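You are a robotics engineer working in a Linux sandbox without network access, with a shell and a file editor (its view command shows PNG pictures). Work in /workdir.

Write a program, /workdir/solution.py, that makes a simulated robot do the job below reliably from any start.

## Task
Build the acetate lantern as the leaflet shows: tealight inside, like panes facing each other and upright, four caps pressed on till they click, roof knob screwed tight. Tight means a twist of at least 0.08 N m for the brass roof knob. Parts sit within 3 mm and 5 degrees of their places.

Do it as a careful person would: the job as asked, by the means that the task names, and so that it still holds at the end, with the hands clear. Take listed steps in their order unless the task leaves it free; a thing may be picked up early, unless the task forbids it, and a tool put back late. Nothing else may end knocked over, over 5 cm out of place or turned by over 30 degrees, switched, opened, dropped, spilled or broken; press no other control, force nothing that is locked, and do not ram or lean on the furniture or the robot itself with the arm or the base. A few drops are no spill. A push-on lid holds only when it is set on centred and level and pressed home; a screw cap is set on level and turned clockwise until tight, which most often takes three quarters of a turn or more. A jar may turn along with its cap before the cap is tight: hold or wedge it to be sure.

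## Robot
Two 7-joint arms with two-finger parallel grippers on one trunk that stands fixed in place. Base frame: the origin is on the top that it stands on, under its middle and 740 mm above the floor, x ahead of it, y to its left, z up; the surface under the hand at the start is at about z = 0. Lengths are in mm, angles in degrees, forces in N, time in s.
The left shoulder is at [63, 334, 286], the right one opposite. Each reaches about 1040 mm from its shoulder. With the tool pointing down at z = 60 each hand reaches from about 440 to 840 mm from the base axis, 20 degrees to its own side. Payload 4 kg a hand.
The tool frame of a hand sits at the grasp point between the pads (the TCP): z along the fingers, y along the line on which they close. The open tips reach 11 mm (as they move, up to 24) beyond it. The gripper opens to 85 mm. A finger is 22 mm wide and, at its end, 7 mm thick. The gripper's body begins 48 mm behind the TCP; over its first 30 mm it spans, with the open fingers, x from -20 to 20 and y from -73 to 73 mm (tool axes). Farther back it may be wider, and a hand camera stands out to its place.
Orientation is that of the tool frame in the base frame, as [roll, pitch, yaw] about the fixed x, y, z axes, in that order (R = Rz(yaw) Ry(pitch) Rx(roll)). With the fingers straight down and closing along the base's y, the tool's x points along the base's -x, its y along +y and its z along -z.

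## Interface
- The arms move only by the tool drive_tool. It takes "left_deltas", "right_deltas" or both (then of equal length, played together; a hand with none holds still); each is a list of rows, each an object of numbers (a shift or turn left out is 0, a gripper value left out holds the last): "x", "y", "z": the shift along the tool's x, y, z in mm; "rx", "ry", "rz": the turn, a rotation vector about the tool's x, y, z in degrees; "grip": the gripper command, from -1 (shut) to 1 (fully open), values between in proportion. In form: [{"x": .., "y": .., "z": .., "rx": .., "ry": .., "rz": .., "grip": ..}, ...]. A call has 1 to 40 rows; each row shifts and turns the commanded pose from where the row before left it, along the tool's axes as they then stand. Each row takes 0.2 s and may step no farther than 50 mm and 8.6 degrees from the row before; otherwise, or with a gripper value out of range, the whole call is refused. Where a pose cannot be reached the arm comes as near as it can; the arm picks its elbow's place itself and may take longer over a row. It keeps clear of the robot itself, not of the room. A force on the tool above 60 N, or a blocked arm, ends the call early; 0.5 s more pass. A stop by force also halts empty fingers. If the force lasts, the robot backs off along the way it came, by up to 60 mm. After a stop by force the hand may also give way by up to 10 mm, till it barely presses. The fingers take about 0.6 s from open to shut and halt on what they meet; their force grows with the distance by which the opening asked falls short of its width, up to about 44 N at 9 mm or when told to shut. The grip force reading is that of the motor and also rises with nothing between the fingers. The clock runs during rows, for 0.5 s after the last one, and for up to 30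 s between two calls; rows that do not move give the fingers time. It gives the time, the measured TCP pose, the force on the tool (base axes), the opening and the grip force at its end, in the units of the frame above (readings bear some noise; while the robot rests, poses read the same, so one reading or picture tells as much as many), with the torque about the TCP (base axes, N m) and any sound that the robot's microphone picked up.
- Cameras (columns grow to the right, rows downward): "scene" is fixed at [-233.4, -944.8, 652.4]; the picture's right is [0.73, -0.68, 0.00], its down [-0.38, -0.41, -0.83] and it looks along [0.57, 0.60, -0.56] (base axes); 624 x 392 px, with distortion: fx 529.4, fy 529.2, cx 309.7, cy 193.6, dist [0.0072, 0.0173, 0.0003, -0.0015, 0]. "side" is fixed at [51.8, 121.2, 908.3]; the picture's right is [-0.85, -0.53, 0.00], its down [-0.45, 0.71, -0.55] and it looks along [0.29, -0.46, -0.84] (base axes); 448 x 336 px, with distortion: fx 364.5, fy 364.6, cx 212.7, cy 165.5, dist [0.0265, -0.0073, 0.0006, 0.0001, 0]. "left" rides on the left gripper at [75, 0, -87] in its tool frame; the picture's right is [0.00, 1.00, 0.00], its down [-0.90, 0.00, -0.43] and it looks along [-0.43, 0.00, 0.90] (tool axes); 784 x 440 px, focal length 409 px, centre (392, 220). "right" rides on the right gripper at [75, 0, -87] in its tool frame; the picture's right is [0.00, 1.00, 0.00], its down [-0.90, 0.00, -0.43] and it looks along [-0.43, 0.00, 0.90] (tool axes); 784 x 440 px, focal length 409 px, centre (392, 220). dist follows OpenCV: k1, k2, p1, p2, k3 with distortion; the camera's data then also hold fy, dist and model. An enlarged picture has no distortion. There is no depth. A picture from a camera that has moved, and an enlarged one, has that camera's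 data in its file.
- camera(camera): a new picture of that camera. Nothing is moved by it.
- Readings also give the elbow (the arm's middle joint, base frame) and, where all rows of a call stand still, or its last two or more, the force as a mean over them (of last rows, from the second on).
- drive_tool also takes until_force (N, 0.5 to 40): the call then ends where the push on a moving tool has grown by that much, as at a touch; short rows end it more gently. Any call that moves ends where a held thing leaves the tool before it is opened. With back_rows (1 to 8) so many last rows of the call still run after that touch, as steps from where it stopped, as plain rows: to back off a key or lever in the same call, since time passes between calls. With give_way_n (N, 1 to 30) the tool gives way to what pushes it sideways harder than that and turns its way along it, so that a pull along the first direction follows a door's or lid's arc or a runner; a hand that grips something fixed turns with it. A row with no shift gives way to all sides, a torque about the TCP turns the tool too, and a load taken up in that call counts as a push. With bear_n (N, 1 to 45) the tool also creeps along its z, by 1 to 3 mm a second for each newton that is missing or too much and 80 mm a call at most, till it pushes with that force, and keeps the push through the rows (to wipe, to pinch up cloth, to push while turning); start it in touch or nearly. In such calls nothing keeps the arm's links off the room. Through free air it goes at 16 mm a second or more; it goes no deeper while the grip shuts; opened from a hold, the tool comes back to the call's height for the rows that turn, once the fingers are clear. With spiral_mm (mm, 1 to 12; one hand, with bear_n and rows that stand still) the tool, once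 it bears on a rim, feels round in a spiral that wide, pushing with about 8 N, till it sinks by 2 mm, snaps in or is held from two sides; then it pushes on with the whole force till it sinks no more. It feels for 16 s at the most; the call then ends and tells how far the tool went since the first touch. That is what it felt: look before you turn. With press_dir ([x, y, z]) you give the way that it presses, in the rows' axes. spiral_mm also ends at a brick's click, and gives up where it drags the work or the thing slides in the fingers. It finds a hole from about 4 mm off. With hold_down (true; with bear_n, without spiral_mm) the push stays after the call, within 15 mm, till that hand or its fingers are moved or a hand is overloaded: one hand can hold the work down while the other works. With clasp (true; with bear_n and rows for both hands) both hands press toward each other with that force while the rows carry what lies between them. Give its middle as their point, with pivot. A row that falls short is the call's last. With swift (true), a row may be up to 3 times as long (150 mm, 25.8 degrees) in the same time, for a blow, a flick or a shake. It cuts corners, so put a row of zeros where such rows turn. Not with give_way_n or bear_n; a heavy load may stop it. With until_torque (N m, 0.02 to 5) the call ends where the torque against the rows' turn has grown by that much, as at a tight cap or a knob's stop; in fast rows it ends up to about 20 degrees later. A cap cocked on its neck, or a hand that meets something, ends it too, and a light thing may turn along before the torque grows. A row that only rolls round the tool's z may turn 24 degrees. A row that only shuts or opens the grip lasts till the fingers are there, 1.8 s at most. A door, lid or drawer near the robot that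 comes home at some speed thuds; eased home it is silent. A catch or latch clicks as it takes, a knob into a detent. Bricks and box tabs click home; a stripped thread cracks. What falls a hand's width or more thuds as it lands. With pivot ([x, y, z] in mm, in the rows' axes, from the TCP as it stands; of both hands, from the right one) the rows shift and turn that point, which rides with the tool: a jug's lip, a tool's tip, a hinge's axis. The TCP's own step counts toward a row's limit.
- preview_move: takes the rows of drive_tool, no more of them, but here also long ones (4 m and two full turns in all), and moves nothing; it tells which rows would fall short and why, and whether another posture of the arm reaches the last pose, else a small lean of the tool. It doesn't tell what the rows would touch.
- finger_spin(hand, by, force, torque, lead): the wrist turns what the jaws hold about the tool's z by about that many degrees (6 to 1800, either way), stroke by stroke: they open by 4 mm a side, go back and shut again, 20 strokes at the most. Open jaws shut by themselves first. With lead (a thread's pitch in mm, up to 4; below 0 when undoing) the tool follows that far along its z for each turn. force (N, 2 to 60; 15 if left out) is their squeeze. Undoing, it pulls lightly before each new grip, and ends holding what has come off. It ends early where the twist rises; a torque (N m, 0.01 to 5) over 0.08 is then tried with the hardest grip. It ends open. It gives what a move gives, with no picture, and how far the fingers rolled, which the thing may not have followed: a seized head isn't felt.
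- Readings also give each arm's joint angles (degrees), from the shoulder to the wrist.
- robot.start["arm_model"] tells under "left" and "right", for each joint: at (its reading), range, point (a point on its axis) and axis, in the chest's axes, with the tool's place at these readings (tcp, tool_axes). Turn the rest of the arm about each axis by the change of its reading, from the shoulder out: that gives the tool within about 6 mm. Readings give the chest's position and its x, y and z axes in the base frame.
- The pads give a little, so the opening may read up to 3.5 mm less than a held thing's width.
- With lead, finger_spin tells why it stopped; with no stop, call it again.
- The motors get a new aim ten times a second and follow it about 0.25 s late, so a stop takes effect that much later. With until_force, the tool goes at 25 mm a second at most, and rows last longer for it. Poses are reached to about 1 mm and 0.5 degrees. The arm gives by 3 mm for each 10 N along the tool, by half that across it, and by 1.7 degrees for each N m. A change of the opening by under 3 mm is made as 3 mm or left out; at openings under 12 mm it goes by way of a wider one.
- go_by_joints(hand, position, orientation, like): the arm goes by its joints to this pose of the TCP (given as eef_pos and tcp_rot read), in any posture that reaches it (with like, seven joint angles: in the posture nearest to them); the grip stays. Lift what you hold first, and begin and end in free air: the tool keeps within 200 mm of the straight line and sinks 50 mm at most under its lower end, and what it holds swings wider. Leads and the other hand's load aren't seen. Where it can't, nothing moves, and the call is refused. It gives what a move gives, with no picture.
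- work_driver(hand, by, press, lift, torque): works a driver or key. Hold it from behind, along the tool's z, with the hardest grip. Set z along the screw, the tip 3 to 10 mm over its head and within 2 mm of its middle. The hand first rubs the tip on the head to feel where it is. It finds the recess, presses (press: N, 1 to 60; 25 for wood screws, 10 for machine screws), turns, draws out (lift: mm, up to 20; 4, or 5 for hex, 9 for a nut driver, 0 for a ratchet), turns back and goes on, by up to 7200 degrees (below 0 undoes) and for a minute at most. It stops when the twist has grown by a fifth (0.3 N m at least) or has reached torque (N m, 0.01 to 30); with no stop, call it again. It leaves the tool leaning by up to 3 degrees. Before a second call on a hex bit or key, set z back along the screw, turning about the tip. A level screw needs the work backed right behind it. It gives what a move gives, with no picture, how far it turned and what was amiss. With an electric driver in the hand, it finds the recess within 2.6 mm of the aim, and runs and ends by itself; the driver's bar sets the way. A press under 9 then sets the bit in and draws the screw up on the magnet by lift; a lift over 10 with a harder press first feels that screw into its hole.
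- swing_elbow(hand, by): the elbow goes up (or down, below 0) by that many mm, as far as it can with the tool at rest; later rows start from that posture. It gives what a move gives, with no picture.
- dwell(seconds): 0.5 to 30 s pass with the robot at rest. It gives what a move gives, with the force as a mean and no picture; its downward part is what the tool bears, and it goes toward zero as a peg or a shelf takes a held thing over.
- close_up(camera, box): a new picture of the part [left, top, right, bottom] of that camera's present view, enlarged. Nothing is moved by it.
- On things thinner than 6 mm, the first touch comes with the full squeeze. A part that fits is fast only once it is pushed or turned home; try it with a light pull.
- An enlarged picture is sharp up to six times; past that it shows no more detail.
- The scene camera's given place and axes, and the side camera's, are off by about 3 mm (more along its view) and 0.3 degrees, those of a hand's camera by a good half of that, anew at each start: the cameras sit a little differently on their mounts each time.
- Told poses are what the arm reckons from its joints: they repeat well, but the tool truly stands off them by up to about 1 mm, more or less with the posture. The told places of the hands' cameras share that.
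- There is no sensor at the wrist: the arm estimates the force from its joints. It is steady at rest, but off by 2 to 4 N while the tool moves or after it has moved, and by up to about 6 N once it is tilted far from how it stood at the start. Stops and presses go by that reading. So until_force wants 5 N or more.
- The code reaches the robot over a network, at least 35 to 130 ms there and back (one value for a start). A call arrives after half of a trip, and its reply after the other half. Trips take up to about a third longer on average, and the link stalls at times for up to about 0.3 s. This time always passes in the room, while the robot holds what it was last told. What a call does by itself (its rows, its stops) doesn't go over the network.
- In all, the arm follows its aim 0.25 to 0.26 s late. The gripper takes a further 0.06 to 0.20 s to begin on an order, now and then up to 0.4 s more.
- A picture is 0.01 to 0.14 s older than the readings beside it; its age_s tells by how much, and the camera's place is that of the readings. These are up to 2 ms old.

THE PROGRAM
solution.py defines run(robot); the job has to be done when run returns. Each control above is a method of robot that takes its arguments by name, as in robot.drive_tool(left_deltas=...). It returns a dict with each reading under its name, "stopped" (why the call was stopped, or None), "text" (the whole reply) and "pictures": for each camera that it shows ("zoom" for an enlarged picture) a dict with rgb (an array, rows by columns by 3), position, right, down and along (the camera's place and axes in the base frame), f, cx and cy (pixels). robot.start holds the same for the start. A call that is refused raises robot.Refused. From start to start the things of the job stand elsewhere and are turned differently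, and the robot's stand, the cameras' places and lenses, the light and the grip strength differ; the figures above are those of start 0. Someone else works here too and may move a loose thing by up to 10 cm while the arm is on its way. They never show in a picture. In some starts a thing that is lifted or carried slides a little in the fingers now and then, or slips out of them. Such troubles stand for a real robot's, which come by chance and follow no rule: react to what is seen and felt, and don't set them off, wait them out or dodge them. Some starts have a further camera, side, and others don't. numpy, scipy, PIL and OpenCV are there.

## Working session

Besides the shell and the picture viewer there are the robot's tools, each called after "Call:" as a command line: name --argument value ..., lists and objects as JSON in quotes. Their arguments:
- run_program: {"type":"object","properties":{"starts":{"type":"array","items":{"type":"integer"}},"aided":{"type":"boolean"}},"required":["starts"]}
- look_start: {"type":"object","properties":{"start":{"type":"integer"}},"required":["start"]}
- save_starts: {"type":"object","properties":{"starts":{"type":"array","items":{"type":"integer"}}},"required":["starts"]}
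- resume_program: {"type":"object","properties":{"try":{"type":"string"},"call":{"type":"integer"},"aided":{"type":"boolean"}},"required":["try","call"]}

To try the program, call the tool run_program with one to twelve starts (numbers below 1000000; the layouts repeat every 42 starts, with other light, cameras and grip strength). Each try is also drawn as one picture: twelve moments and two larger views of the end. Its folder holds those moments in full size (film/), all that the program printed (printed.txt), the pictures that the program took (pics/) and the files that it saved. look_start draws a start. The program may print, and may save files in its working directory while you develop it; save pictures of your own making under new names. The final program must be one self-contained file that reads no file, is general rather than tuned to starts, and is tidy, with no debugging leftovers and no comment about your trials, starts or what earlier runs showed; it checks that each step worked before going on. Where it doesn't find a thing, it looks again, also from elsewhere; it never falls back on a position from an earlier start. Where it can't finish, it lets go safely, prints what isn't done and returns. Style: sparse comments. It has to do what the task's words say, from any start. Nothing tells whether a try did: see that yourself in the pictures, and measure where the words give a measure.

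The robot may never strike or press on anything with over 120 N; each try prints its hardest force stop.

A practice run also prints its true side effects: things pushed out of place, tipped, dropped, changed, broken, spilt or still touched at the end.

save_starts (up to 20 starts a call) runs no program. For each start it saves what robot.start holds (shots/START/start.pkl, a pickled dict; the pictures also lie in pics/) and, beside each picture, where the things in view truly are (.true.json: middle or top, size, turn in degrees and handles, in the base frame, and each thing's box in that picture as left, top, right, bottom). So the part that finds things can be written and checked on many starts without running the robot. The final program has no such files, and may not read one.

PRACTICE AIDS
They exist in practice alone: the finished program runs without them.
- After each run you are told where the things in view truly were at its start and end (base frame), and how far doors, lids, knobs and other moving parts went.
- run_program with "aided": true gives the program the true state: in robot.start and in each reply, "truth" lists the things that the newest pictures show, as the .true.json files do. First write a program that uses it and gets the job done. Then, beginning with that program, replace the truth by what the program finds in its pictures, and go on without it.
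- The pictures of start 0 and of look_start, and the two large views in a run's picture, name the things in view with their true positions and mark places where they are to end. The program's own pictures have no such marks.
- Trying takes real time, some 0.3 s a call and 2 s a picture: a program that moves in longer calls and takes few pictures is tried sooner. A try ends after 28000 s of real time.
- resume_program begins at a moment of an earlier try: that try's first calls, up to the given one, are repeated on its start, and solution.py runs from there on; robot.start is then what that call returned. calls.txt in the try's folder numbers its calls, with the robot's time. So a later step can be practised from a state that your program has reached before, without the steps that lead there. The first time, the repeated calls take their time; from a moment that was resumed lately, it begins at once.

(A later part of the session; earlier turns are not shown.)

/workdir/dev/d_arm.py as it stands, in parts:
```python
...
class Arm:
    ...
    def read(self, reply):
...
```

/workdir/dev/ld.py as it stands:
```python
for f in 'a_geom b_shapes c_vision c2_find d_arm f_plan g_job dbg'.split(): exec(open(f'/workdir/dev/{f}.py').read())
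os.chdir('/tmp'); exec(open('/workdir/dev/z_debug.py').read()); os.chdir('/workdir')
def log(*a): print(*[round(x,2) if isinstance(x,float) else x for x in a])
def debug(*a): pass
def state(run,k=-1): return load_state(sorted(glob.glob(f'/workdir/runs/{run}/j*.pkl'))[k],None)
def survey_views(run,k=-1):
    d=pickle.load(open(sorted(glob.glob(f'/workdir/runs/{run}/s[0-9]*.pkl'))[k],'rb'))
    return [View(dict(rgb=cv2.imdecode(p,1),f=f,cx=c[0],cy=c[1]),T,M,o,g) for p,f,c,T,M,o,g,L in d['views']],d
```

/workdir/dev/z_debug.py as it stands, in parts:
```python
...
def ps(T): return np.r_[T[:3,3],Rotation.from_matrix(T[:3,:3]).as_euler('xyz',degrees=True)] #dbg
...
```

Call:
run_program --starts '[94,95,98,102,105,68,69,70,71,73,74,76]'

```text
start 94: the program ran to its end; ended at 1224 s after 650 calls; force stops 0; side effects: none; picture: runs/034_start94/film.png
truly, at the start (base frame, mm): lantern base middle [232.0, -10.0, 17.0], turned -134.0 degrees; lantern post middle [311.0, 129.0, 72.0], turned -91.0 degrees; lantern post middle [357.0, 129.0, 72.0], turned -91.0 degrees; lantern post middle [403.0, 128.0, 72.0], turned -91.0 degrees; lantern post middle [449.0, 128.0, 72.0], turned -91.0 degrees; battery tealight middle [554.0, 253.0, 18.0], turned -171.0 degrees; green lantern pane middle [357.0, -187.0, 55.0], turned -84.0 degrees; green lantern pane middle [261.0, -197.0, 55.0], turned -84.0 degrees; red lantern pane middle [309.0, -192.0, 55.0], turned -84.0 degrees; red lantern pane middle [405.0, -182.0, 55.0], turned -84.0 degrees; lantern top frame middle [429.0, 9.0, 5.0], turned -85.0 degrees; copper lantern roof middle [112.0, 179.0, 31.0], turned 159.0 degrees; gold post cap middle [72.0, -101.0, 9.0], turned 31.0 degrees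; gold post cap middle [168.0, -293.0, 9.0], turned -153.0 degrees; gold post cap middle [475.0, -217.0, 9.0], turned 116.0 degrees; gold post cap middle [489.0, -137.0, 9.0], turned 156.0 degrees
truly, at the end (base frame, mm): lantern base middle [232.0, -10.0, 17.0], turned -134.0 degrees; lantern post middle [231.0, 58.0, 80.0], turned -134.0 degrees; lantern post middle [164.0, -11.0, 80.0], turned -134.0 degrees; lantern post middle [300.0, -8.0, 80.0], turned -43.0 degrees; lantern post middle [234.0, -78.0, 80.0], turned -134.0 degrees; battery tealight middle [233.0, -10.0, 44.0], turned 55.0 degrees; green lantern pane middle [198.0, 24.0, 76.0], turned -135.0 degrees; green lantern pane middle [267.0, -43.0, 76.0], turned -134.0 degrees; red lantern pane middle [266.0, 25.0, 76.0], turned -44.0 degrees; red lantern pane middle [199.0, -44.0, 76.0], turned -44.0 degrees; lantern top frame middle [232.0, -10.0, 133.0], turned -45.0 degrees; copper lantern roof middle [232.0, -9.0, 162.0], turned 136.0 degrees; gold post cap middle [234.0, -78.0, 147.0], turned 56.0 degrees; gold post cap middle [164.0, -11.0, 147.0], turned 79.0 degrees; gold post cap middle [231.0, 58.0, 147.0], turned 114.0 degrees; gold post cap middle [300.0, -8.0, 147.0], turned 150.0 degrees
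Trying again: the top frame slipped out of the left hand.
Trying again: the fingers missed the cap.
Trying again: the left arm did not get there: out of reach.

start 95: the program ran to its end; ended at 125 s after 90 calls; force stops 6, the hardest at 89 N; side effects: none; picture: runs/034_start95/film.png
truly, at the start (base frame, mm): lantern base middle [276.0, -406.0, 17.0], turned 43.0 degrees; lantern post middle [186.0, -269.0, 72.0], turned -83.0 degrees; lantern post middle [232.0, -263.0, 72.0], turned -83.0 degrees; lantern post middle [278.0, -257.0, 72.0], turned -83.0 degrees; lantern post middle [323.0, -251.0, 72.0], turned -83.0 degrees; battery tealight middle [430.0, -243.0, 18.0], turned -100.0 degrees; green lantern pane middle [257.0, -605.0, 55.0], turned -111.0 degrees; green lantern pane middle [167.0, -571.0, 55.0], turned -111.0 degrees; red lantern pane middle [212.0, -588.0, 55.0], turned -111.0 degrees; red lantern pane middle [302.0, -622.0, 55.0], turned -111.0 degrees; lantern top frame middle [464.0, -415.0, 5.0], turned -87.0 degrees; copper lantern roof middle [403.0, -153.0, 31.0], turned 112.0 degrees; gold post cap middle [532.0, -677.0, 9.0], turned -50.0 degrees; gold post cap middle [463.0, -601.0, 9.0], turned 61.0 degrees; gold post cap middle [253.0, -777.0, 9.0], turned -130.0 degrees; gold post cap middle [426.0, -540.0, 9.0], turned -45.0 degrees
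truly, at the end (base frame, mm): lantern base middle [276.0, -406.0, 17.0], turned 43.0 degrees; lantern post middle [186.0, -269.0, 72.0], turned -83.0 degrees; lantern post middle [232.0, -263.0, 72.0], turned -83.0 degrees; lantern post middle [278.0, -257.0, 72.0], turned -83.0 degrees; lantern post middle [323.0, -251.0, 72.0], turned -83.0 degrees; battery tealight middle [430.0, -243.0, 18.0], turned -100.0 degrees; green lantern pane middle [257.0, -605.0, 55.0], turned -111.0 degrees; green lantern pane middle [167.0, -571.0, 55.0], turned -111.0 degrees; red lantern pane middle [212.0, -588.0, 55.0], turned -111.0 degrees; red lantern pane middle [302.0, -622.0, 55.0], turned -111.0 degrees; lantern top frame middle [464.0, -415.0, 5.0], turned -87.0 degrees; copper lantern roof middle [403.0, -153.0, 31.0], turned 112.0 degrees; gold post cap middle [532.0, -677.0, 9.0], turned -50.0 degrees; gold post cap middle [463.0, -601.0, 9.0], turned 61.0 degrees; gold post cap middle [253.0, -777.0, 9.0], turned -130.0 degrees; gold post cap middle [426.0, -540.0, 9.0], turned -45.0 degrees
Trying again: the left arm did not get there: stopped in row 4 (left hand): the force on the tool passed its limit at 66 N (the readings are from after the stop); the commanded pose is now the measured one.
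Trying again: the left arm did not get there: stopped in row 4 (left hand): the force on the tool passed its limit at 89 N (the readings are from after the stop); the commanded pose is now the measured one.
Trying again: the left arm did not get there: stopped in row 4 (left hand): the force on the tool passed its limit at 63 N (the readings are from after the stop); the commanded pose is now the measured one.
Trying again: the left arm did not get there: stopped in row 4 (left hand): the force on the tool passed its limit at 71 N (the readings are from after the stop); the commanded pose is now the measured one.
Trying again: the left arm did not get there: stopped in row 4 (left hand): the force on the tool passed its limit at 76 N (the readings are from after the stop); the commanded pose is now the measured one.

start 98: the program ran to its end; ended at 131 s after 95 calls; force stops 6, the hardest at 66 N; side effects: none; picture: runs/034_start98/film.png
truly, at the start (base frame, mm): lantern base middle [270.0, -381.0, 17.0], turned 92.0 degrees; lantern post middle [169.0, -258.0, 72.0], turned -70.0 degrees; lantern post middle [212.0, -242.0, 72.0], turned -70.0 degrees; lantern post middle [255.0, -227.0, 72.0], turned -70.0 degrees; lantern post middle [298.0, -211.0, 72.0], turned -70.0 degrees; battery tealight middle [117.0, -455.0, 18.0], turned -158.0 degrees; green lantern pane middle [389.0, -578.0, 55.0], turned -91.0 degrees; green lantern pane middle [293.0, -576.0, 55.0], turned -91.0 degrees; red lantern pane middle [341.0, -577.0, 55.0], turned -91.0 degrees; red lantern pane middle [437.0, -579.0, 55.0], turned -91.0 degrees; lantern top frame middle [460.0, -406.0, 5.0], turned -90.0 degrees; copper lantern roof middle [412.0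, -160.0, 31.0], turned -134.0 degrees; gold post cap middle [79.0, -651.0, 9.0], turned 50.0 degrees; gold post cap middle [241.0, -563.0, 9.0], turned 167.0 degrees; gold post cap middle [382.0, -718.0, 9.0], turned 134.0 degrees; gold post cap middle [311.0, -709.0, 9.0], turned -11.0 degrees
truly, at the end (base frame, mm): lantern base middle [270.0, -381.0, 17.0], turned 92.0 degrees; lantern post middle [169.0, -258.0, 72.0], turned -70.0 degrees; lantern post middle [212.0, -242.0, 72.0], turned -70.0 degrees; lantern post middle [255.0, -227.0, 72.0], turned -70.0 degrees; lantern post middle [298.0, -211.0, 72.0], turned -70.0 degrees; battery tealight middle [117.0, -455.0, 18.0], turned -158.0 degrees; green lantern pane middle [389.0, -578.0, 55.0], turned -91.0 degrees; green lantern pane middle [293.0, -576.0, 55.0], turned -91.0 degrees; red lantern pane middle [341.0, -577.0, 55.0], turned -91.0 degrees; red lantern pane middle [437.0, -579.0, 55.0], turned -91.0 degrees; lantern top frame middle [460.0, -406.0, 5.0], turned -90.0 degrees; copper lantern roof middle [412.0, -160.0, 31.0], turned -134.0 degrees; gold post cap middle [79.0, -651.0, 9.0], turned 50.0 degrees; gold post cap middle [241.0, -563.0, 9.0], turned 167.0 degrees; gold post cap middle [382.0, -718.0, 9.0], turned 134.0 degrees; gold post cap middle [311.0, -709.0, 9.0], turned -11.0 degrees
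Trying again: the left arm did not get there: stopped in row 4 (left hand): the force on the tool passed its limit at 66 N (the readings are from after the stop); the commanded pose is now the measured one.
Trying again: the left arm did not get there: stopped in row 4 (left hand): the force on the tool passed its limit at 63 N (the readings are from after the stop); the commanded pose is now the measured one.
Trying again: the left arm did not get there: stopped in row 4 (left hand): the force on the tool passed its limit at 63 N (the readings are from after the stop); the commanded pose is now the measured one.
Trying again: the left arm did not get there: stopped in row 4 (left hand): the force on the tool passed its limit at 64 N (the readings are from after the stop); the commanded pose is now the measured one.
Trying again: the left arm did not get there: stopped in row 4 (left hand): the force on the tool passed its limit at 63 N (the readings are from after the stop); the commanded pose is now the measured one.

start 102: the program ran to its end; ended at 119 s after 90 calls; force stops 6, the hardest at 89 N; side effects: none; picture: runs/034_start102/film.png
truly, at the start (base frame, mm): lantern base middle [266.0, -403.0, 17.0], turned -150.0 degrees; lantern post middle [233.0, -264.0, 72.0], turned -91.0 degrees; lantern post middle [279.0, -264.0, 72.0], turned -91.0 degrees; lantern post middle [325.0, -265.0, 72.0], turned -91.0 degrees; lantern post middle [371.0, -265.0, 72.0], turned -91.0 degrees; battery tealight middle [145.0, -209.0, 18.0], turned 43.0 degrees; green lantern pane middle [238.0, -581.0, 55.0], turned -100.0 degrees; green lantern pane middle [144.0, -564.0, 55.0], turned -100.0 degrees; red lantern pane middle [191.0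, -573.0, 55.0], turned -100.0 degrees; red lantern pane middle [285.0, -589.0, 55.0], turned -100.0 degrees; lantern top frame middle [504.0, -152.0, 5.0], turned -175.0 degrees; copper lantern roof middle [329.0, -89.0, 31.0], turned -96.0 degrees; gold post cap middle [372.0, -664.0, 9.0], turned 74.0 degrees; gold post cap middle [390.0, -702.0, 9.0], turned -134.0 degrees; gold post cap middle [364.0, -563.0, 9.0], turned 40.0 degrees; gold post cap middle [220.0, -737.0, 9.0], turned 62.0 degrees
truly, at the end (base frame, mm): lantern base middle [266.0, -403.0, 17.0], turned -150.0 degrees; lantern post middle [233.0, -264.0, 72.0], turned -91.0 degrees; lantern post middle [279.0, -264.0, 72.0], turned -91.0 degrees; lantern post middle [325.0, -265.0, 72.0], turned -91.0 degrees; lantern post middle [371.0, -265.0, 72.0], turned -91.0 degrees; battery tealight middle [145.0, -209.0, 18.0], turned 43.0 degrees; green lantern pane middle [238.0, -581.0, 55.0], turned -100.0 degrees; green lantern pane middle [144.0, -564.0, 55.0], turned -100.0 degrees; red lantern pane middle [191.0, -573.0, 55.0], turned -100.0 degrees; red lantern pane middle [285.0, -589.0, 55.0], turned -100.0 degrees; lantern top frame middle [504.0, -152.0, 5.0], turned -175.0 degrees; copper lantern roof middle [329.0, -89.0, 31.0], turned -96.0 degrees; gold post cap middle [372.0, -664.0, 9.0], turned 74.0 degrees; gold post cap middle [390.0, -702.0, 9.0], turned -134.0 degrees; gold post cap middle [364.0, -563.0, 9.0], turned 40.0 degrees; gold post cap middle [220.0, -737.0, 9.0], turned 62.0 degrees
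Trying again: the left arm did not get there: stopped in row 4 (left hand): the force on the tool passed its limit at 80 N (the readings are from after the stop); the commanded pose is now the measured one.
Trying again: the left arm did not get there: stopped in row 4 (left hand): the force on the tool passed its limit at 89 N (the readings are from after the stop); the commanded pose is now the measured one.
Trying again: the left arm did not get there: stopped in row 4 (left hand): the force on the tool passed its limit at 63 N (the readings are from after the stop); the commanded pose is now the measured one.
Trying again: the left arm did not get there: stopped in row 4 (left hand): the force on the tool passed its limit at 65 N (the readings are from after the stop); the commanded pose is now the measured one.
Trying again: the left arm did not get there: stopped in row 4 (left hand): the force on the tool passed its limit at 86 N (the readings are from after the stop); the commanded pose is now the measured one.

start 105: the program ran to its end; ended at 1023 s after 538 calls; force stops 0; side effects: none; picture: runs/034_start105/film.png
truly, at the start (base frame, mm): lantern base middle [297.0, -43.0, 17.0], turned -92.0 degrees; lantern post middle [227.0, 123.0, 72.0], turned -89.0 degrees; lantern post middle [273.0, 124.0, 72.0], turned -89.0 degrees; lantern post middle [319.0, 124.0, 72.0], turned -89.0 degrees; lantern post middle [365.0, 125.0, 72.0], turned -89.0 degrees; battery tealight middle [114.0, 120.0, 18.0], turned -180.0 degrees; green lantern pane middle [320.0, -201.0, 55.0], turned -75.0 degrees; green lantern pane middle [227.0, -226.0, 55.0], turned -75.0 degrees; red lantern pane middle [273.0, -214.0, 55.0], turned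 -75.0 degrees; red lantern pane middle [366.0, -188.0, 55.0], turned -75.0 degrees; lantern top frame middle [458.0, -39.0, 5.0], turned -92.0 degrees; copper lantern roof middle [425.0, 294.0, 31.0], turned -136.0 degrees; gold post cap middle [188.0, -29.0, 9.0], turned 131.0 degrees; gold post cap middle [130.0, -240.0, 9.0], turned -130.0 degrees; gold post cap middle [230.0, -377.0, 9.0], turned -177.0 degrees; gold post cap middle [497.0, -336.0, 9.0], turned -171.0 degrees
truly, at the end (base frame, mm): lantern base middle [297.0, -43.0, 17.0], turned -92.0 degrees; lantern post middle [344.0, -93.0, 80.0], turned -92.0 degrees; lantern post middle [347.0, 3.0, 80.0], turned -92.0 degrees; lantern post middle [251.0, 7.0, 80.0], turned -2.0 degrees; lantern post middle [248.0, -89.0, 80.0], turned 178.0 degrees; battery tealight middle [298.0, -43.0, 44.0], turned 129.0 degrees; green lantern pane middle [249.0, -41.0, 76.0], turned -93.0 degrees; green lantern pane middle [345.0, -45.0, 76.0], turned -93.0 degrees; red lantern pane middle [299.0, 5.0, 76.0], turned -3.0 degrees; red lantern pane middle [295.0, -91.0, 76.0], turned -3.0 degrees; lantern top frame middle [297.0, -43.0, 133.0], turned 177.0 degrees; copper lantern roof middle [297.0, -44.0, 162.0], turned 177.0 degrees; gold post cap middle [251.0, 7.0, 147.0], turned -80.0 degrees; gold post cap middle [248.0, -89.0, 147.0], turned 159.0 degrees; gold post cap middle [344.0, -93.0, 147.0], turned -73.0 degrees; gold post cap middle [347.0, 3.0, 147.0], turned -114.0 degrees
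Trying again: the fingers met something on their way down to the top frame.

start 68: the program ran to its end; ended at 440 s after 255 calls; force stops 0; side effects: lan post3 is still touched; picture: runs/034_start68/film.png
truly, at the start (base frame, mm): lantern base middle [240.0, -382.0, 17.0], turned -87.0 degrees; lantern post middle [122.0, -231.0, 72.0], turned -100.0 degrees; lantern post middle [168.0, -239.0, 72.0], turned -100.0 degrees; lantern post middle [213.0, -247.0, 72.0], turned -100.0 degrees; lantern post middle [258.0, -254.0, 72.0], turned -100.0 degrees; battery tealight middle [494.0, -243.0, 18.0], turned -94.0 degrees; green lantern pane middle [367.0, -541.0, 55.0], turned -90.0 degrees; green lantern pane middle [271.0, -541.0, 55.0], turned -90.0 degrees; red lantern pane middle [319.0, -541.0, 55.0], turned -90.0 degrees; red lantern pane middle [415.0, -541.0, 55.0], turned -90.0 degrees; lantern top frame middle [470.0, -365.0, 5.0], turned -90.0 degrees; copper lantern roof middle [206.0, -40.0, 31.0], turned 46.0 degrees; gold post cap middle [487.0, -637.0, 9.0], turned -1.0 degrees; gold post cap middle [264.0, -776.0, 9.0], turned 105.0 degrees; gold post cap middle [394.0, -737.0, 9.0], turned 54.0 degrees; gold post cap middle [213.0, -559.0, 9.0], turned 31.0 degrees
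truly, at the end (base frame, mm): lantern base middle [240.0, -382.0, 17.0], turned -87.0 degrees; lantern post middle [122.0, -231.0, 72.0], turned -100.0 degrees; lantern post middle [168.0, -239.0, 72.0], turned -100.0 degrees; lantern post middle [285.0, -332.0, 80.0], turned -177.0 degrees; lantern post middle [187.0, -713.0, 363.0], turned -162.0 degrees; battery tealight middle [240.0, -383.0, 44.0], turned -111.0 degrees; green lantern pane middle [367.0, -541.0, 55.0], turned -90.0 degrees; green lantern pane middle [271.0, -541.0, 55.0], turned -90.0 degrees; red lantern pane middle [319.0, -541.0, 55.0], turned -90.0 degrees; red lantern pane middle [415.0, -541.0, 55.0], turned -90.0 degrees; lantern top frame middle [470.0, -365.0, 5.0], turned -90.0 degrees; copper lantern roof middle [206.0, -40.0, 31.0], turned 46.0 degrees; gold post cap middle [487.0, -637.0, 9.0], turned -1.0 degrees; gold post cap middle [264.0, -776.0, 9.0], turned 105.0 degrees; gold post cap middle [394.0, -737.0, 9.0], turned 54.0 degrees; gold post cap middle [213.0, -559.0, 9.0], turned 31.0 degrees
Trying again: the fingers met something on their way down to the post.
Trying again: the left arm did not get there: out of reach.
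Trying again: the lantern is not where it was.
Trying again: the lantern is not where it was.
Trying again: the lantern is not where it was.

start 69: the program ran to its end; ended at 1061 s after 577 calls; force stops 0; side effects: none; picture: runs/034_start69/film.png
truly, at the start (base frame, mm): lantern base middle [278.0, -4.0, 17.0], turned -3.0 degrees; lantern post middle [275.0, 128.0, 72.0], turned -89.0 degrees; lantern post middle [321.0, 129.0, 72.0], turned -89.0 degrees; lantern post middle [367.0, 130.0, 72.0], turned -89.0 degrees; lantern post middle [413.0, 130.0, 72.0], turned -89.0 degrees; battery tealight middle [224.0, 205.0, 18.0], turned 112.0 degrees; green lantern pane middle [384.0, -176.0, 55.0], turned -97.0 degrees; green lantern pane middle [289.0, -164.0, 55.0], turned -97.0 degrees; red lantern pane middle [336.0, -170.0, 55.0], turned -97.0 degrees; red lantern pane middle [432.0, -182.0, 55.0], turned -97.0 degrees; lantern top frame middle [440.0, -22.0, 5.0], turned -90.0 degrees; copper lantern roof middle [370.0, 285.0, 31.0], turned 0.0 degrees; gold post cap middle [256.0, -303.0, 9.0], turned -79.0 degrees; gold post cap middle [239.0, -105.0, 9.0], turned -7.0 degrees; gold post cap middle [330.0, -297.0, 9.0], turned 28.0 degrees; gold post cap middle [553.0, -256.0, 9.0], turned 27.0 degrees
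truly, at the end (base frame, mm): lantern base middle [278.0, -4.0, 17.0], turned -3.0 degrees; lantern post middle [233.0, 47.0, 80.0], turned -3.0 degrees; lantern post middle [324.0, -54.0, 80.0], turned -3.0 degrees; lantern post middle [329.0, 42.0, 80.0], turned -93.0 degrees; lantern post middle [228.0, -49.0, 80.0], turned 177.0 degrees; battery tealight middle [279.0, -3.0, 44.0], turned 20.0 degrees; green lantern pane middle [230.0, -1.0, 76.0], turned -94.0 degrees; green lantern pane middle [327.0, -6.0, 76.0], turned -93.0 degrees; red lantern pane middle [276.0, -52.0, 76.0], turned 177.0 degrees; red lantern pane middle [281.0, 44.0, 76.0], turned 177.0 degrees; lantern top frame middle [279.0, -3.0, 133.0], turned -93.0 degrees; copper lantern roof middle [279.0, -2.0, 162.0], turned -93.0 degrees; gold post cap middle [228.0, -49.0, 147.0], turned -91.0 degrees; gold post cap middle [329.0, 42.0, 147.0], turned 102.0 degrees; gold post cap middle [324.0, -54.0, 147.0], turned 33.0 degrees; gold post cap middle [233.0, 47.0, 147.0], turned -154.0 degrees
Trying again: the red pane is not where it was.

start 70: the program ran to its end; ended at 987 s after 506 calls; force stops 0; side effects: none; picture: runs/034_start70/film.png
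truly, at the start (base frame, mm): lantern base middle [217.0, 57.0, 17.0], turned 165.0 degrees; lantern post middle [197.0, 190.0, 72.0], turned -92.0 degrees; lantern post middle [243.0, 188.0, 72.0], turned -92.0 degrees; lantern post middle [289.0, 186.0, 72.0], turned -92.0 degrees; lantern post middle [335.0, 184.0, 72.0], turned -92.0 degrees; battery tealight middle [240.0, 386.0, 18.0], turned -173.0 degrees; green lantern pane middle [357.0, -121.0, 55.0], turned -82.0 degrees; green lantern pane middle [261.0, -134.0, 55.0], turned -82.0 degrees; red lantern pane middle [309.0, -127.0, 55.0], turned -82.0 degrees; red lantern pane middle [404.0, -115.0, 55.0], turned -82.0 degrees; lantern top frame middle [413.0, 39.0, 5.0], turned -92.0 degrees; copper lantern roof middle [333.0, 377.0, 31.0], turned 14.0 degrees; gold post cap middle [117.0, -55.0, 9.0], turned -74.0 degrees; gold post cap middle [491.0, -261.0, 9.0], turned 92.0 degrees; gold post cap middle [3.0, -107.0, 9.0], turned -117.0 degrees; gold post cap middle [207.0, -264.0, 9.0], turned -105.0 degrees
truly, at the end (base frame, mm): lantern base middle [217.0, 57.0, 17.0], turned 165.0 degrees; lantern post middle [158.0, 22.0, 80.0], turned -14.0 degrees; lantern post middle [183.0, 116.0, 80.0], turned -104.0 degrees; lantern post middle [275.0, 91.0, 80.0], turned -15.0 degrees; lantern post middle [251.0, -2.0, 80.0], turned -15.0 degrees; battery tealight middle [217.0, 57.0, 44.0], turned 82.0 degrees; green lantern pane middle [170.0, 69.0, 76.0], turned -105.0 degrees; green lantern pane middle [263.0, 44.0, 76.0], turned -105.0 degrees; red lantern pane middle [204.0, 10.0, 76.0], turned -15.0 degrees; red lantern pane middle [229.0, 104.0, 76.0], turned 165.0 degrees; lantern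 top frame middle [216.0, 56.0, 133.0], turned -15.0 degrees; copper lantern roof middle [216.0, 56.0, 162.0], turned -105.0 degrees; gold post cap middle [158.0, 22.0, 147.0], turned -54.0 degrees; gold post cap middle [182.0, 116.0, 147.0], turned 166.0 degrees; gold post cap middle [275.0, 91.0, 147.0], turned -66.0 degrees; gold post cap middle [251.0, -2.0, 147.0], turned -87.0 degrees

start 71: the program ran to its end; ended at 977 s after 498 calls; force stops 0; side effects: none; picture: runs/034_start71/film.png
truly, at the start (base frame, mm): lantern base middle [204.0, 49.0, 17.0], turned 108.0 degrees; lantern post middle [193.0, 177.0, 72.0], turned -89.0 degrees; lantern post middle [239.0, 178.0, 72.0], turned -89.0 degrees; lantern post middle [285.0, 179.0, 72.0], turned -89.0 degrees; lantern post middle [331.0, 179.0, 72.0], turned -89.0 degrees; battery tealight middle [495.0, 352.0, 18.0], turned -146.0 degrees; green lantern pane middle [297.0, -132.0, 55.0], turned -84.0 degrees; green lantern pane middle [201.0, -142.0, 55.0], turned -84.0 degrees; red lantern pane middle [249.0, -137.0, 55.0], turned -84.0 degrees; red lantern pane middle [344.0, -128.0, 55.0], turned -84.0 degrees; lantern top frame middle [410.0, 60.0, 5.0], turned -92.0 degrees; copper lantern roof middle [343.0, 310.0, 31.0], turned 163.0 degrees; gold post cap middle [352.0, -256.0, 9.0], turned -167.0 degrees; gold post cap middle [314.0, 75.0, 9.0], turned -179.0 degrees; gold post cap middle [317.0, -45.0, 9.0], turned -177.0 degrees; gold post cap middle [134.0, -84.0, 9.0], turned -105.0 degrees
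truly, at the end (base frame, mm): lantern base middle [204.0, 49.0, 17.0], turned 107.0 degrees; lantern post middle [144.0, 81.0, 80.0], turned -73.0 degrees; lantern post middle [264.0, 18.0, 80.0], turned -73.0 degrees; lantern post middle [235.0, 109.0, 80.0], turned -73.0 degrees; lantern post middle [172.0, -11.0, 80.0], turned -163.0 degrees; battery tealight middle [204.0, 48.0, 44.0], turned 152.0 degrees; green lantern pane middle [189.0, 95.0, 76.0], turned -163.0 degrees; green lantern pane middle [218.0, 3.0, 76.0], turned 17.0 degrees; red lantern pane middle [250.0, 63.0, 76.0], turned -73.0 degrees; red lantern pane middle [158.0, 35.0, 76.0], turned -73.0 degrees; lantern top frame middle [204.0, 49.0, 133.0], turned -73.0 degrees; copper lantern roof middle [203.0, 50.0, 162.0], turned 107.0 degrees; gold post cap middle [264.0, 18.0, 147.0], turned -174.0 degrees; gold post cap middle [235.0, 109.0, 147.0], turned 178.0 degrees; gold post cap middle [144.0, 81.0, 147.0], turned 147.0 degrees; gold post cap middle [172.0, -11.0, 147.0], turned -87.0 degrees

start 73: the program ran to its end; ended at 126 s after 90 calls; force stops 6, the hardest at 92 N; side effects: none; picture: runs/034_start73/film.png
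truly, at the start (base frame, mm): lantern base middle [305.0, -415.0, 17.0], turned -90.0 degrees; lantern post middle [195.0, -258.0, 72.0], turned -92.0 degrees; lantern post middle [241.0, -260.0, 72.0], turned -92.0 degrees; lantern post middle [287.0, -262.0, 72.0], turned -92.0 degrees; lantern post middle [333.0, -263.0, 72.0], turned -92.0 degrees; battery tealight middle [186.0, -366.0, 18.0], turned 28.0 degrees; green lantern pane middle [320.0, -626.0, 55.0], turned -88.0 degrees; green lantern pane middle [224.0, -628.0, 55.0], turned -88.0 degrees; red lantern pane middle [272.0, -627.0, 55.0], turned -88.0 degrees; red lantern pane middle [368.0, -624.0, 55.0], turned -88.0 degrees; lantern top frame middle [458.0, -377.0, 5.0], turned 83.0 degrees; copper lantern roof middle [245.0, -78.0, 31.0], turned 128.0 degrees; gold post cap middle [169.0, -686.0, 9.0], turned -34.0 degrees; gold post cap middle [277.0, -760.0, 9.0], turned 30.0 degrees; gold post cap middle [430.0, -696.0, 9.0], turned 63.0 degrees; gold post cap middle [477.0, -593.0, 9.0], turned -109.0 degrees
truly, at the end (base frame, mm): lantern base middle [305.0, -415.0, 17.0], turned -90.0 degrees; lantern post middle [195.0, -258.0, 72.0], turned -92.0 degrees; lantern post middle [241.0, -260.0, 72.0], turned -92.0 degrees; lantern post middle [287.0, -262.0, 72.0], turned -92.0 degrees; lantern post middle [333.0, -263.0, 72.0], turned -92.0 degrees; battery tealight middle [186.0, -366.0, 18.0], turned 28.0 degrees; green lantern pane middle [320.0, -626.0, 55.0], turned -88.0 degrees; green lantern pane middle [224.0, -628.0, 55.0], turned -88.0 degrees; red lantern pane middle [272.0, -627.0, 55.0], turned -88.0 degrees; red lantern pane middle [368.0, -624.0, 55.0], turned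 -88.0 degrees; lantern top frame middle [458.0, -377.0, 5.0], turned 83.0 degrees; copper lantern roof middle [245.0, -78.0, 31.0], turned 128.0 degrees; gold post cap middle [169.0, -686.0, 9.0], turned -34.0 degrees; gold post cap middle [277.0, -760.0, 9.0], turned 30.0 degrees; gold post cap middle [430.0, -696.0, 9.0], turned 63.0 degrees; gold post cap middle [477.0, -593.0, 9.0], turned -109.0 degrees
Trying again: the left arm did not get there: stopped in row 4 (left hand): the force on the tool passed its limit at 80 N (the readings are from after the stop); the commanded pose is now the measured one.
Trying again: the left arm did not get there: stopped in row 4 (left hand): the force on the tool passed its limit at 92 N (the readings are from after the stop); the commanded pose is now the measured one.
Trying again: the left arm did not get there: stopped in row 4 (left hand): the force on the tool passed its limit at 63 N (the readings are from after the stop); the commanded pose is now the measured one.
Trying again: the left arm did not get there: stopped in row 4 (left hand): the force on the tool passed its limit at 73 N (the readings are from after the stop); the commanded pose is now the measured one.
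Trying again: the left arm did not get there: stopped in row 4 (left hand): the force on the tool passed its limit at 86 N (the readings are from after the stop); the commanded pose is now the measured one.

start 74: the program ran to its end; ended at 134 s after 93 calls; force stops 6, the hardest at 70 N; side effects: none; picture: runs/034_start74/film.png
truly, at the start (base frame, mm): lantern base middle [309.0, -402.0, 17.0], turned -83.0 degrees; lantern post middle [186.0, -274.0, 72.0], turned -86.0 degrees; lantern post middle [232.0, -271.0, 72.0], turned -86.0 degrees; lantern post middle [277.0, -268.0, 72.0], turned -86.0 degrees; lantern post middle [323.0, -265.0, 72.0], turned -86.0 degrees; battery tealight middle [409.0, -282.0, 18.0], turned -67.0 degrees; green lantern pane middle [374.0, -592.0, 55.0], turned -70.0 degrees; green lantern pane middle [284.0, -624.0, 55.0], turned -70.0 degrees; red lantern pane middle [329.0, -608.0, 55.0], turned -70.0 degrees; red lantern pane middle [420.0, -575.0, 55.0], turned -70.0 degrees; lantern top frame middle [470.0, -415.0, 5.0], turned -90.0 degrees; copper lantern roof middle [344.0, -124.0, 31.0], turned -85.0 degrees; gold post cap middle [114.0, -732.0, 9.0], turned 55.0 degrees; gold post cap middle [124.0, -420.0, 9.0], turned -72.0 degrees; gold post cap middle [209.0, -563.0, 9.0], turned 38.0 degrees; gold post cap middle [229.0, -758.0, 9.0], turned -40.0 degrees
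truly, at the end (base frame, mm): lantern base middle [309.0, -402.0, 17.0], turned -83.0 degrees; lantern post middle [186.0, -274.0, 72.0], turned -86.0 degrees; lantern post middle [232.0, -271.0, 72.0], turned -86.0 degrees; lantern post middle [277.0, -268.0, 72.0], turned -86.0 degrees; lantern post middle [323.0, -265.0, 72.0], turned -86.0 degrees; battery tealight middle [409.0, -282.0, 18.0], turned -67.0 degrees; green lantern pane middle [374.0, -592.0, 55.0], turned -70.0 degrees; green lantern pane middle [284.0, -624.0, 55.0], turned -70.0 degrees; red lantern pane middle [329.0, -608.0, 55.0], turned -70.0 degrees; red lantern pane middle [420.0, -575.0, 55.0], turned -70.0 degrees; lantern top frame middle [470.0, -415.0, 5.0], turned -90.0 degrees; copper lantern roof middle [344.0, -124.0, 31.0], turned -85.0 degrees; gold post cap middle [114.0, -732.0, 9.0], turned 55.0 degrees; gold post cap middle [124.0, -420.0, 9.0], turned -72.0 degrees; gold post cap middle [209.0, -563.0, 9.0], turned 38.0 degrees; gold post cap middle [229.0, -758.0, 9.0], turned -40.0 degrees
Trying again: the left arm did not get there: stopped in row 4 (left hand): the force on the tool passed its limit at 69 N (the readings are from after the stop); the commanded pose is now the measured one.
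Trying again: the left arm did not get there: stopped in row 4 (left hand): the force on the tool passed its limit at 62 N (the readings are from after the stop); the commanded pose is now the measured one.
Trying again: the left arm did not get there: stopped in row 4 (left hand): the force on the tool passed its limit at 70 N (the readings are from after the stop); the commanded pose is now the measured one.
Trying again: the left arm did not get there: stopped in row 4 (left hand): the force on the tool passed its limit at 63 N (the readings are from after the stop); the commanded pose is now the measured one.
Trying again: the left arm did not get there: stopped in row 4 (left hand): the force on the tool passed its limit at 64 N (the readings are from after the stop); the commanded pose is now the measured one.

start 76: the program ran to its end; ended at 1040 s after 509 calls; force stops 0; side effects: none; picture: runs/034_start76/film.png
truly, at the start (base frame, mm): lantern base middle [305.0, -8.0, 17.0], turned -98.0 degrees; lantern post middle [288.0, 163.0, 72.0], turned -107.0 degrees; lantern post middle [332.0, 149.0, 72.0], turned -107.0 degrees; lantern post middle [376.0, 136.0, 72.0], turned -107.0 degrees; lantern post middle [420.0, 122.0, 72.0], turned -107.0 degrees; battery tealight middle [189.0, 155.0, 18.0], turned -63.0 degrees; green lantern pane middle [288.0, -186.0, 55.0], turned -77.0 degrees; green lantern pane middle [194.0, -208.0, 55.0], turned -77.0 degrees; red lantern pane middle [241.0, -197.0, 55.0], turned -77.0 degrees; red lantern pane middle [334.0, -175.0, 55.0], turned -77.0 degrees; lantern top frame middle [462.0, 4.0, 5.0], turned -89.0 degrees; copper lantern roof middle [542.0, 303.0, 31.0], turned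 129.0 degrees; gold post cap middle [400.0, -131.0, 9.0], turned 85.0 degrees; gold post cap middle [358.0, -355.0, 9.0], turned -30.0 degrees; gold post cap middle [397.0, -224.0, 9.0], turned -175.0 degrees; gold post cap middle [517.0, -102.0, 9.0], turned -13.0 degrees
truly, at the end (base frame, mm): lantern base middle [305.0, -8.0, 17.0], turned -98.0 degrees; lantern post middle [264.0, 46.0, 80.0], turned -7.0 degrees; lantern post middle [360.0, 33.0, 80.0], turned -98.0 degrees; lantern post middle [346.0, -62.0, 80.0], turned 172.0 degrees; lantern post middle [251.0, -49.0, 80.0], turned 172.0 degrees; battery tealight middle [306.0, -8.0, 44.0], turned -101.0 degrees; green lantern pane middle [353.0, -15.0, 76.0], turned -99.0 degrees; green lantern pane middle [258.0, -2.0, 76.0], turned -98.0 degrees; red lantern pane middle [298.0, -56.0, 76.0], turned -8.0 degrees; red lantern pane middle [312.0, 40.0, 76.0], turned -8.0 degrees; lantern top frame middle [305.0, -9.0, 133.0], turned -98.0 degrees; copper lantern roof middle [304.0, -9.0, 162.0], turned -8.0 degrees; gold post cap middle [346.0, -62.0, 147.0], turned 100.0 degrees; gold post cap middle [264.0, 46.0, 147.0], turned 100.0 degrees; gold post cap middle [251.0, -50.0, 147.0], turned 167.0 degrees; gold post cap middle [360.0, 33.0, 147.0], turned -117.0 degrees
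```

```bash
cd /workdir; head -20 runs/034_start95/log.txt | cut -c1-250; head -24 runs/034_start95/calls.txt; cat > /tmp/t.py <<'E'
exec(open('/workdir/dev/ld.py').read())
for r in ['034_start95','034_start73']:
  for k in (0,1):
    job=state(r,k)
    for a in job.arms: print(a.name,ps(a.pose),a.joints,a.reply[a.name+'_elbow'],a.force)
E
python3 /tmp/t.py
```

```text
STOP stopped in row 4 (left hand): the force on the tool passed its limit at 66 N (the readings are from after the stop); the commanded pose is now the measured one
TROUBLE the left arm did not get there: stopped in row 4 (left hand): the force on the tool passed its limit at 66 N (the readings are from after the stop); the commanded pose is now the measured one
state 32.70
STOP stopped in row 4 (left hand): the force on the tool passed its limit at 89 N (the readings are from after the stop); the commanded pose is now the measured one
TROUBLE the left arm did not get there: stopped in row 4 (left hand): the force on the tool passed its limit at 89 N (the readings are from after the stop); the commanded pose is now the measured one
state 55.20
STOP stopped in row 4 (left hand): the force on the tool passed its limit at 63 N (the readings are from after the stop); the commanded pose is now the measured one
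TROUBLE the left arm did not get there: stopped in row 4 (left hand): the force on the tool passed its limit at 63 N (the readings are from after the stop); the commanded pose is now the measured one
state 78.00
STOP stopped in row 4 (left hand): the force on the tool passed its limit at 71 N (the readings are from after the stop); the commanded pose is now the measured one
TROUBLE the left arm did not get there: stopped in row 4 (left hand): the force on the tool passed its limit at 71 N (the readings are from after the stop); the commanded pose is now the measured one
state 101.30
STOP stopped in row 4 (left hand): the force on the tool passed its limit at 76 N (the readings are from after the stop); the commanded pose is now the measured one
TROUBLE the left arm did not get there: stopped in row 4 (left hand): the force on the tool passed its limit at 76 N (the readings are from after the stop); the commanded pose is now the measured one
state 124.20
STOP stopped in row 2 (left hand): the force on the tool passed its limit at 68 N (the readings are from after the stop); the commanded pose is now the measured one
END ['tealight', 'post 1', 'post 2', 'post 3', 'post 4', 'pane 1', 'pane 3', 'pane 2', 'pane 4', 'top frame', 'cap 1', 'cap 2', 'cap 3', 'cap 4', 'roof', 'knob']
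1 1.3 s drive_tool
2 2.5 s drive_tool
3 8.4 s go_by_joints
4 16.3 s go_by_joints
5 17.1 s drive_tool
6 18.2 s dwell
7 18.4 s camera
8 20.4 s drive_tool
9 21.5 s dwell
10 21.7 s camera
11 23.7 s drive_tool
12 25.2 s swing_elbow
13 26.4 s dwell
14 26.5 s camera
15 28.4 s drive_tool
16 29.8 s swing_elbow
17 30.9 s dwell
18 31.1 s camera
19 32.7 s drive_tool
20 33.8 s dwell
21 34.7 s drive_tool
22 35.7 s drive_tool
23 36.8 s dwell
24 41.4 s drive_tool
left [ 193.3  670.8  407.2 -177.6   -7.7   66.2] [-29.5, 0.4, 38.1, 88.4, 2.0, 83.6, 1.1] [63.0, 339.0, 706.9] [-0.1  0.2  3.9]
right [ 180.8 -701.1  400.  -179.9    0.   -71.9] [-67.7, 10.3, 5.8, 78.0, -1.2, 91.8, 1.4] [83.9, -401.9, 700.0] [ 0.9 -2.1  0.9]
left [ 193.6  672.   408.  -177.4   -9.5   65.7] [-23.7, -1.3, 42.5, 89.8, 3.4, 81.6, 0.2] [52.1, 335.0, 707.0] [0.9 1.8 2.1]
right [ 181.1 -701.3  399.8 -179.9    0.   -71.9] [-67.6, 10.3, 5.8, 78.0, -1.2, 91.8, 1.4] [84.1, -402.2, 700.0] [ 0.  -2.2  0.7]
left [ 195.6  670.7  405.1 -177.2   -9.2   65.7] [-27.5, -0.9, 38.5, 90.0, 3.3, 81.5, -0.1] [54.9, 335.1, 706.9] [ 3.1 -0.9 -0.2]
right [ 180.1 -701.3  400.3  179.8   -0.2  -71.9] [-67.6, 10.1, 5.7, 78.1, -0.9, 91.6, 1.3] [82.9, -401.0, 700.0] [ 0.7 -0.1 -1. ]
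left [ 193.7  676.1  405.6 -176.9  -11.4   65.5] [-21.9, -2.4, 43.2, 91.4, 4.9, 79.1, -1.1] [45.1, 331.9, 706.0] [-2.5  3.9  1.6]
right [ 180.2 -701.4  400.2  179.9   -0.2  -71.9] [-67.6, 10.2, 5.8, 78.1, -0.9, 91.6, 1.3] [84.1, -401.0, 700.1] [ 0.5  0.1 -0.4]
```

View /workdir/runs/034_start95/film.png

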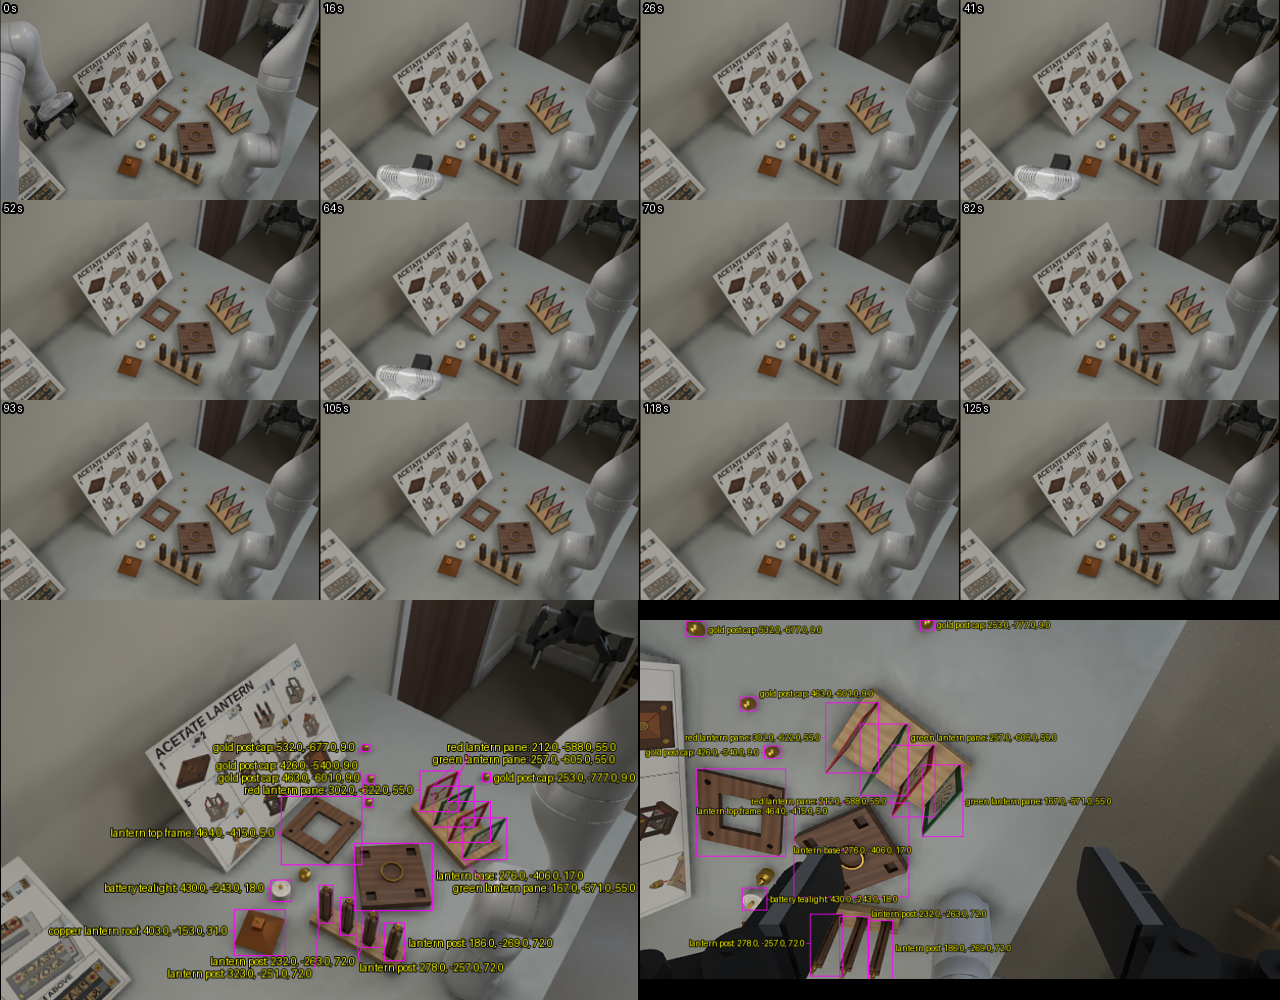

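```bash
cd /workdir; ls; wc -l dev/*.py; cat mk.sh; cat stat.sh
```

```text
bak
callat.sh
dev
mk.sh
mont.py
pics
plot_layouts.py
resume.txt
runs
shots
show.py
solution.py
start0
stat.sh
truth_tab.py
   101 dev/a_geom.py
   230 dev/b_shapes.py
    28 dev/base0.py
    33 dev/base1.py
   208 dev/c2_find.py
   152 dev/c_vision.py
   211 dev/d_arm.py
    21 dev/dbg.py
    39 dev/dims.py
   230 dev/f_plan.py
   633 dev/g_job.py
     8 dev/ld.py
    10 dev/sim.py
     3 dev/sub.py
    26 dev/t0.py
    14 dev/t1.py
    17 dev/t10.py
    24 dev/t11.py
    35 dev/t12.py
    22 dev/t13.py
    18 dev/t14.py
    30 dev/t15.py
     4 dev/t16.py
    11 dev/t17.py
     8 dev/t2.py
    15 dev/t3.py
     8 dev/t4.py
    17 dev/t5.py
     9 dev/t6.py
    11 dev/t7.py
    30 dev/t8.py
    15 dev/t9.py
    16 dev/x_test.py
    18 dev/y_stub.py
    45 dev/z_debug.py
  2300 total
cd /workdir; cat dev/a_geom.py dev/b_shapes.py dev/c_vision.py $(ls dev/c2_*.py 2>/dev/null) dev/d_arm.py dev/f_plan.py dev/g_job.py dev/z_debug.py "$@" > solution.py; cd /tmp && python3 -c "exec(open('/workdir/solution.py').read())"
# usage: stat.sh 033
for r in runs/$1_*; do [ -s $r/log.txt ] || continue; echo "$r tries: $(awk '/^==/{if(n)printf "%s%d ",k,n; k=substr($2,1,2); n=0} /^lower/&&($2>=10&&$2<=104)&&prev~/^sight/{n++} {prev=$1} END{printf "%s%d",k,n}' $r/log.txt) thumbs $(grep -c ^thumb $r/log.txt) $(grep END $r/log.txt) $(grep -h 'rose to' $r/log.txt | tail -1 | grep -o 'asked.*' | cut -c1-40)"; done
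```

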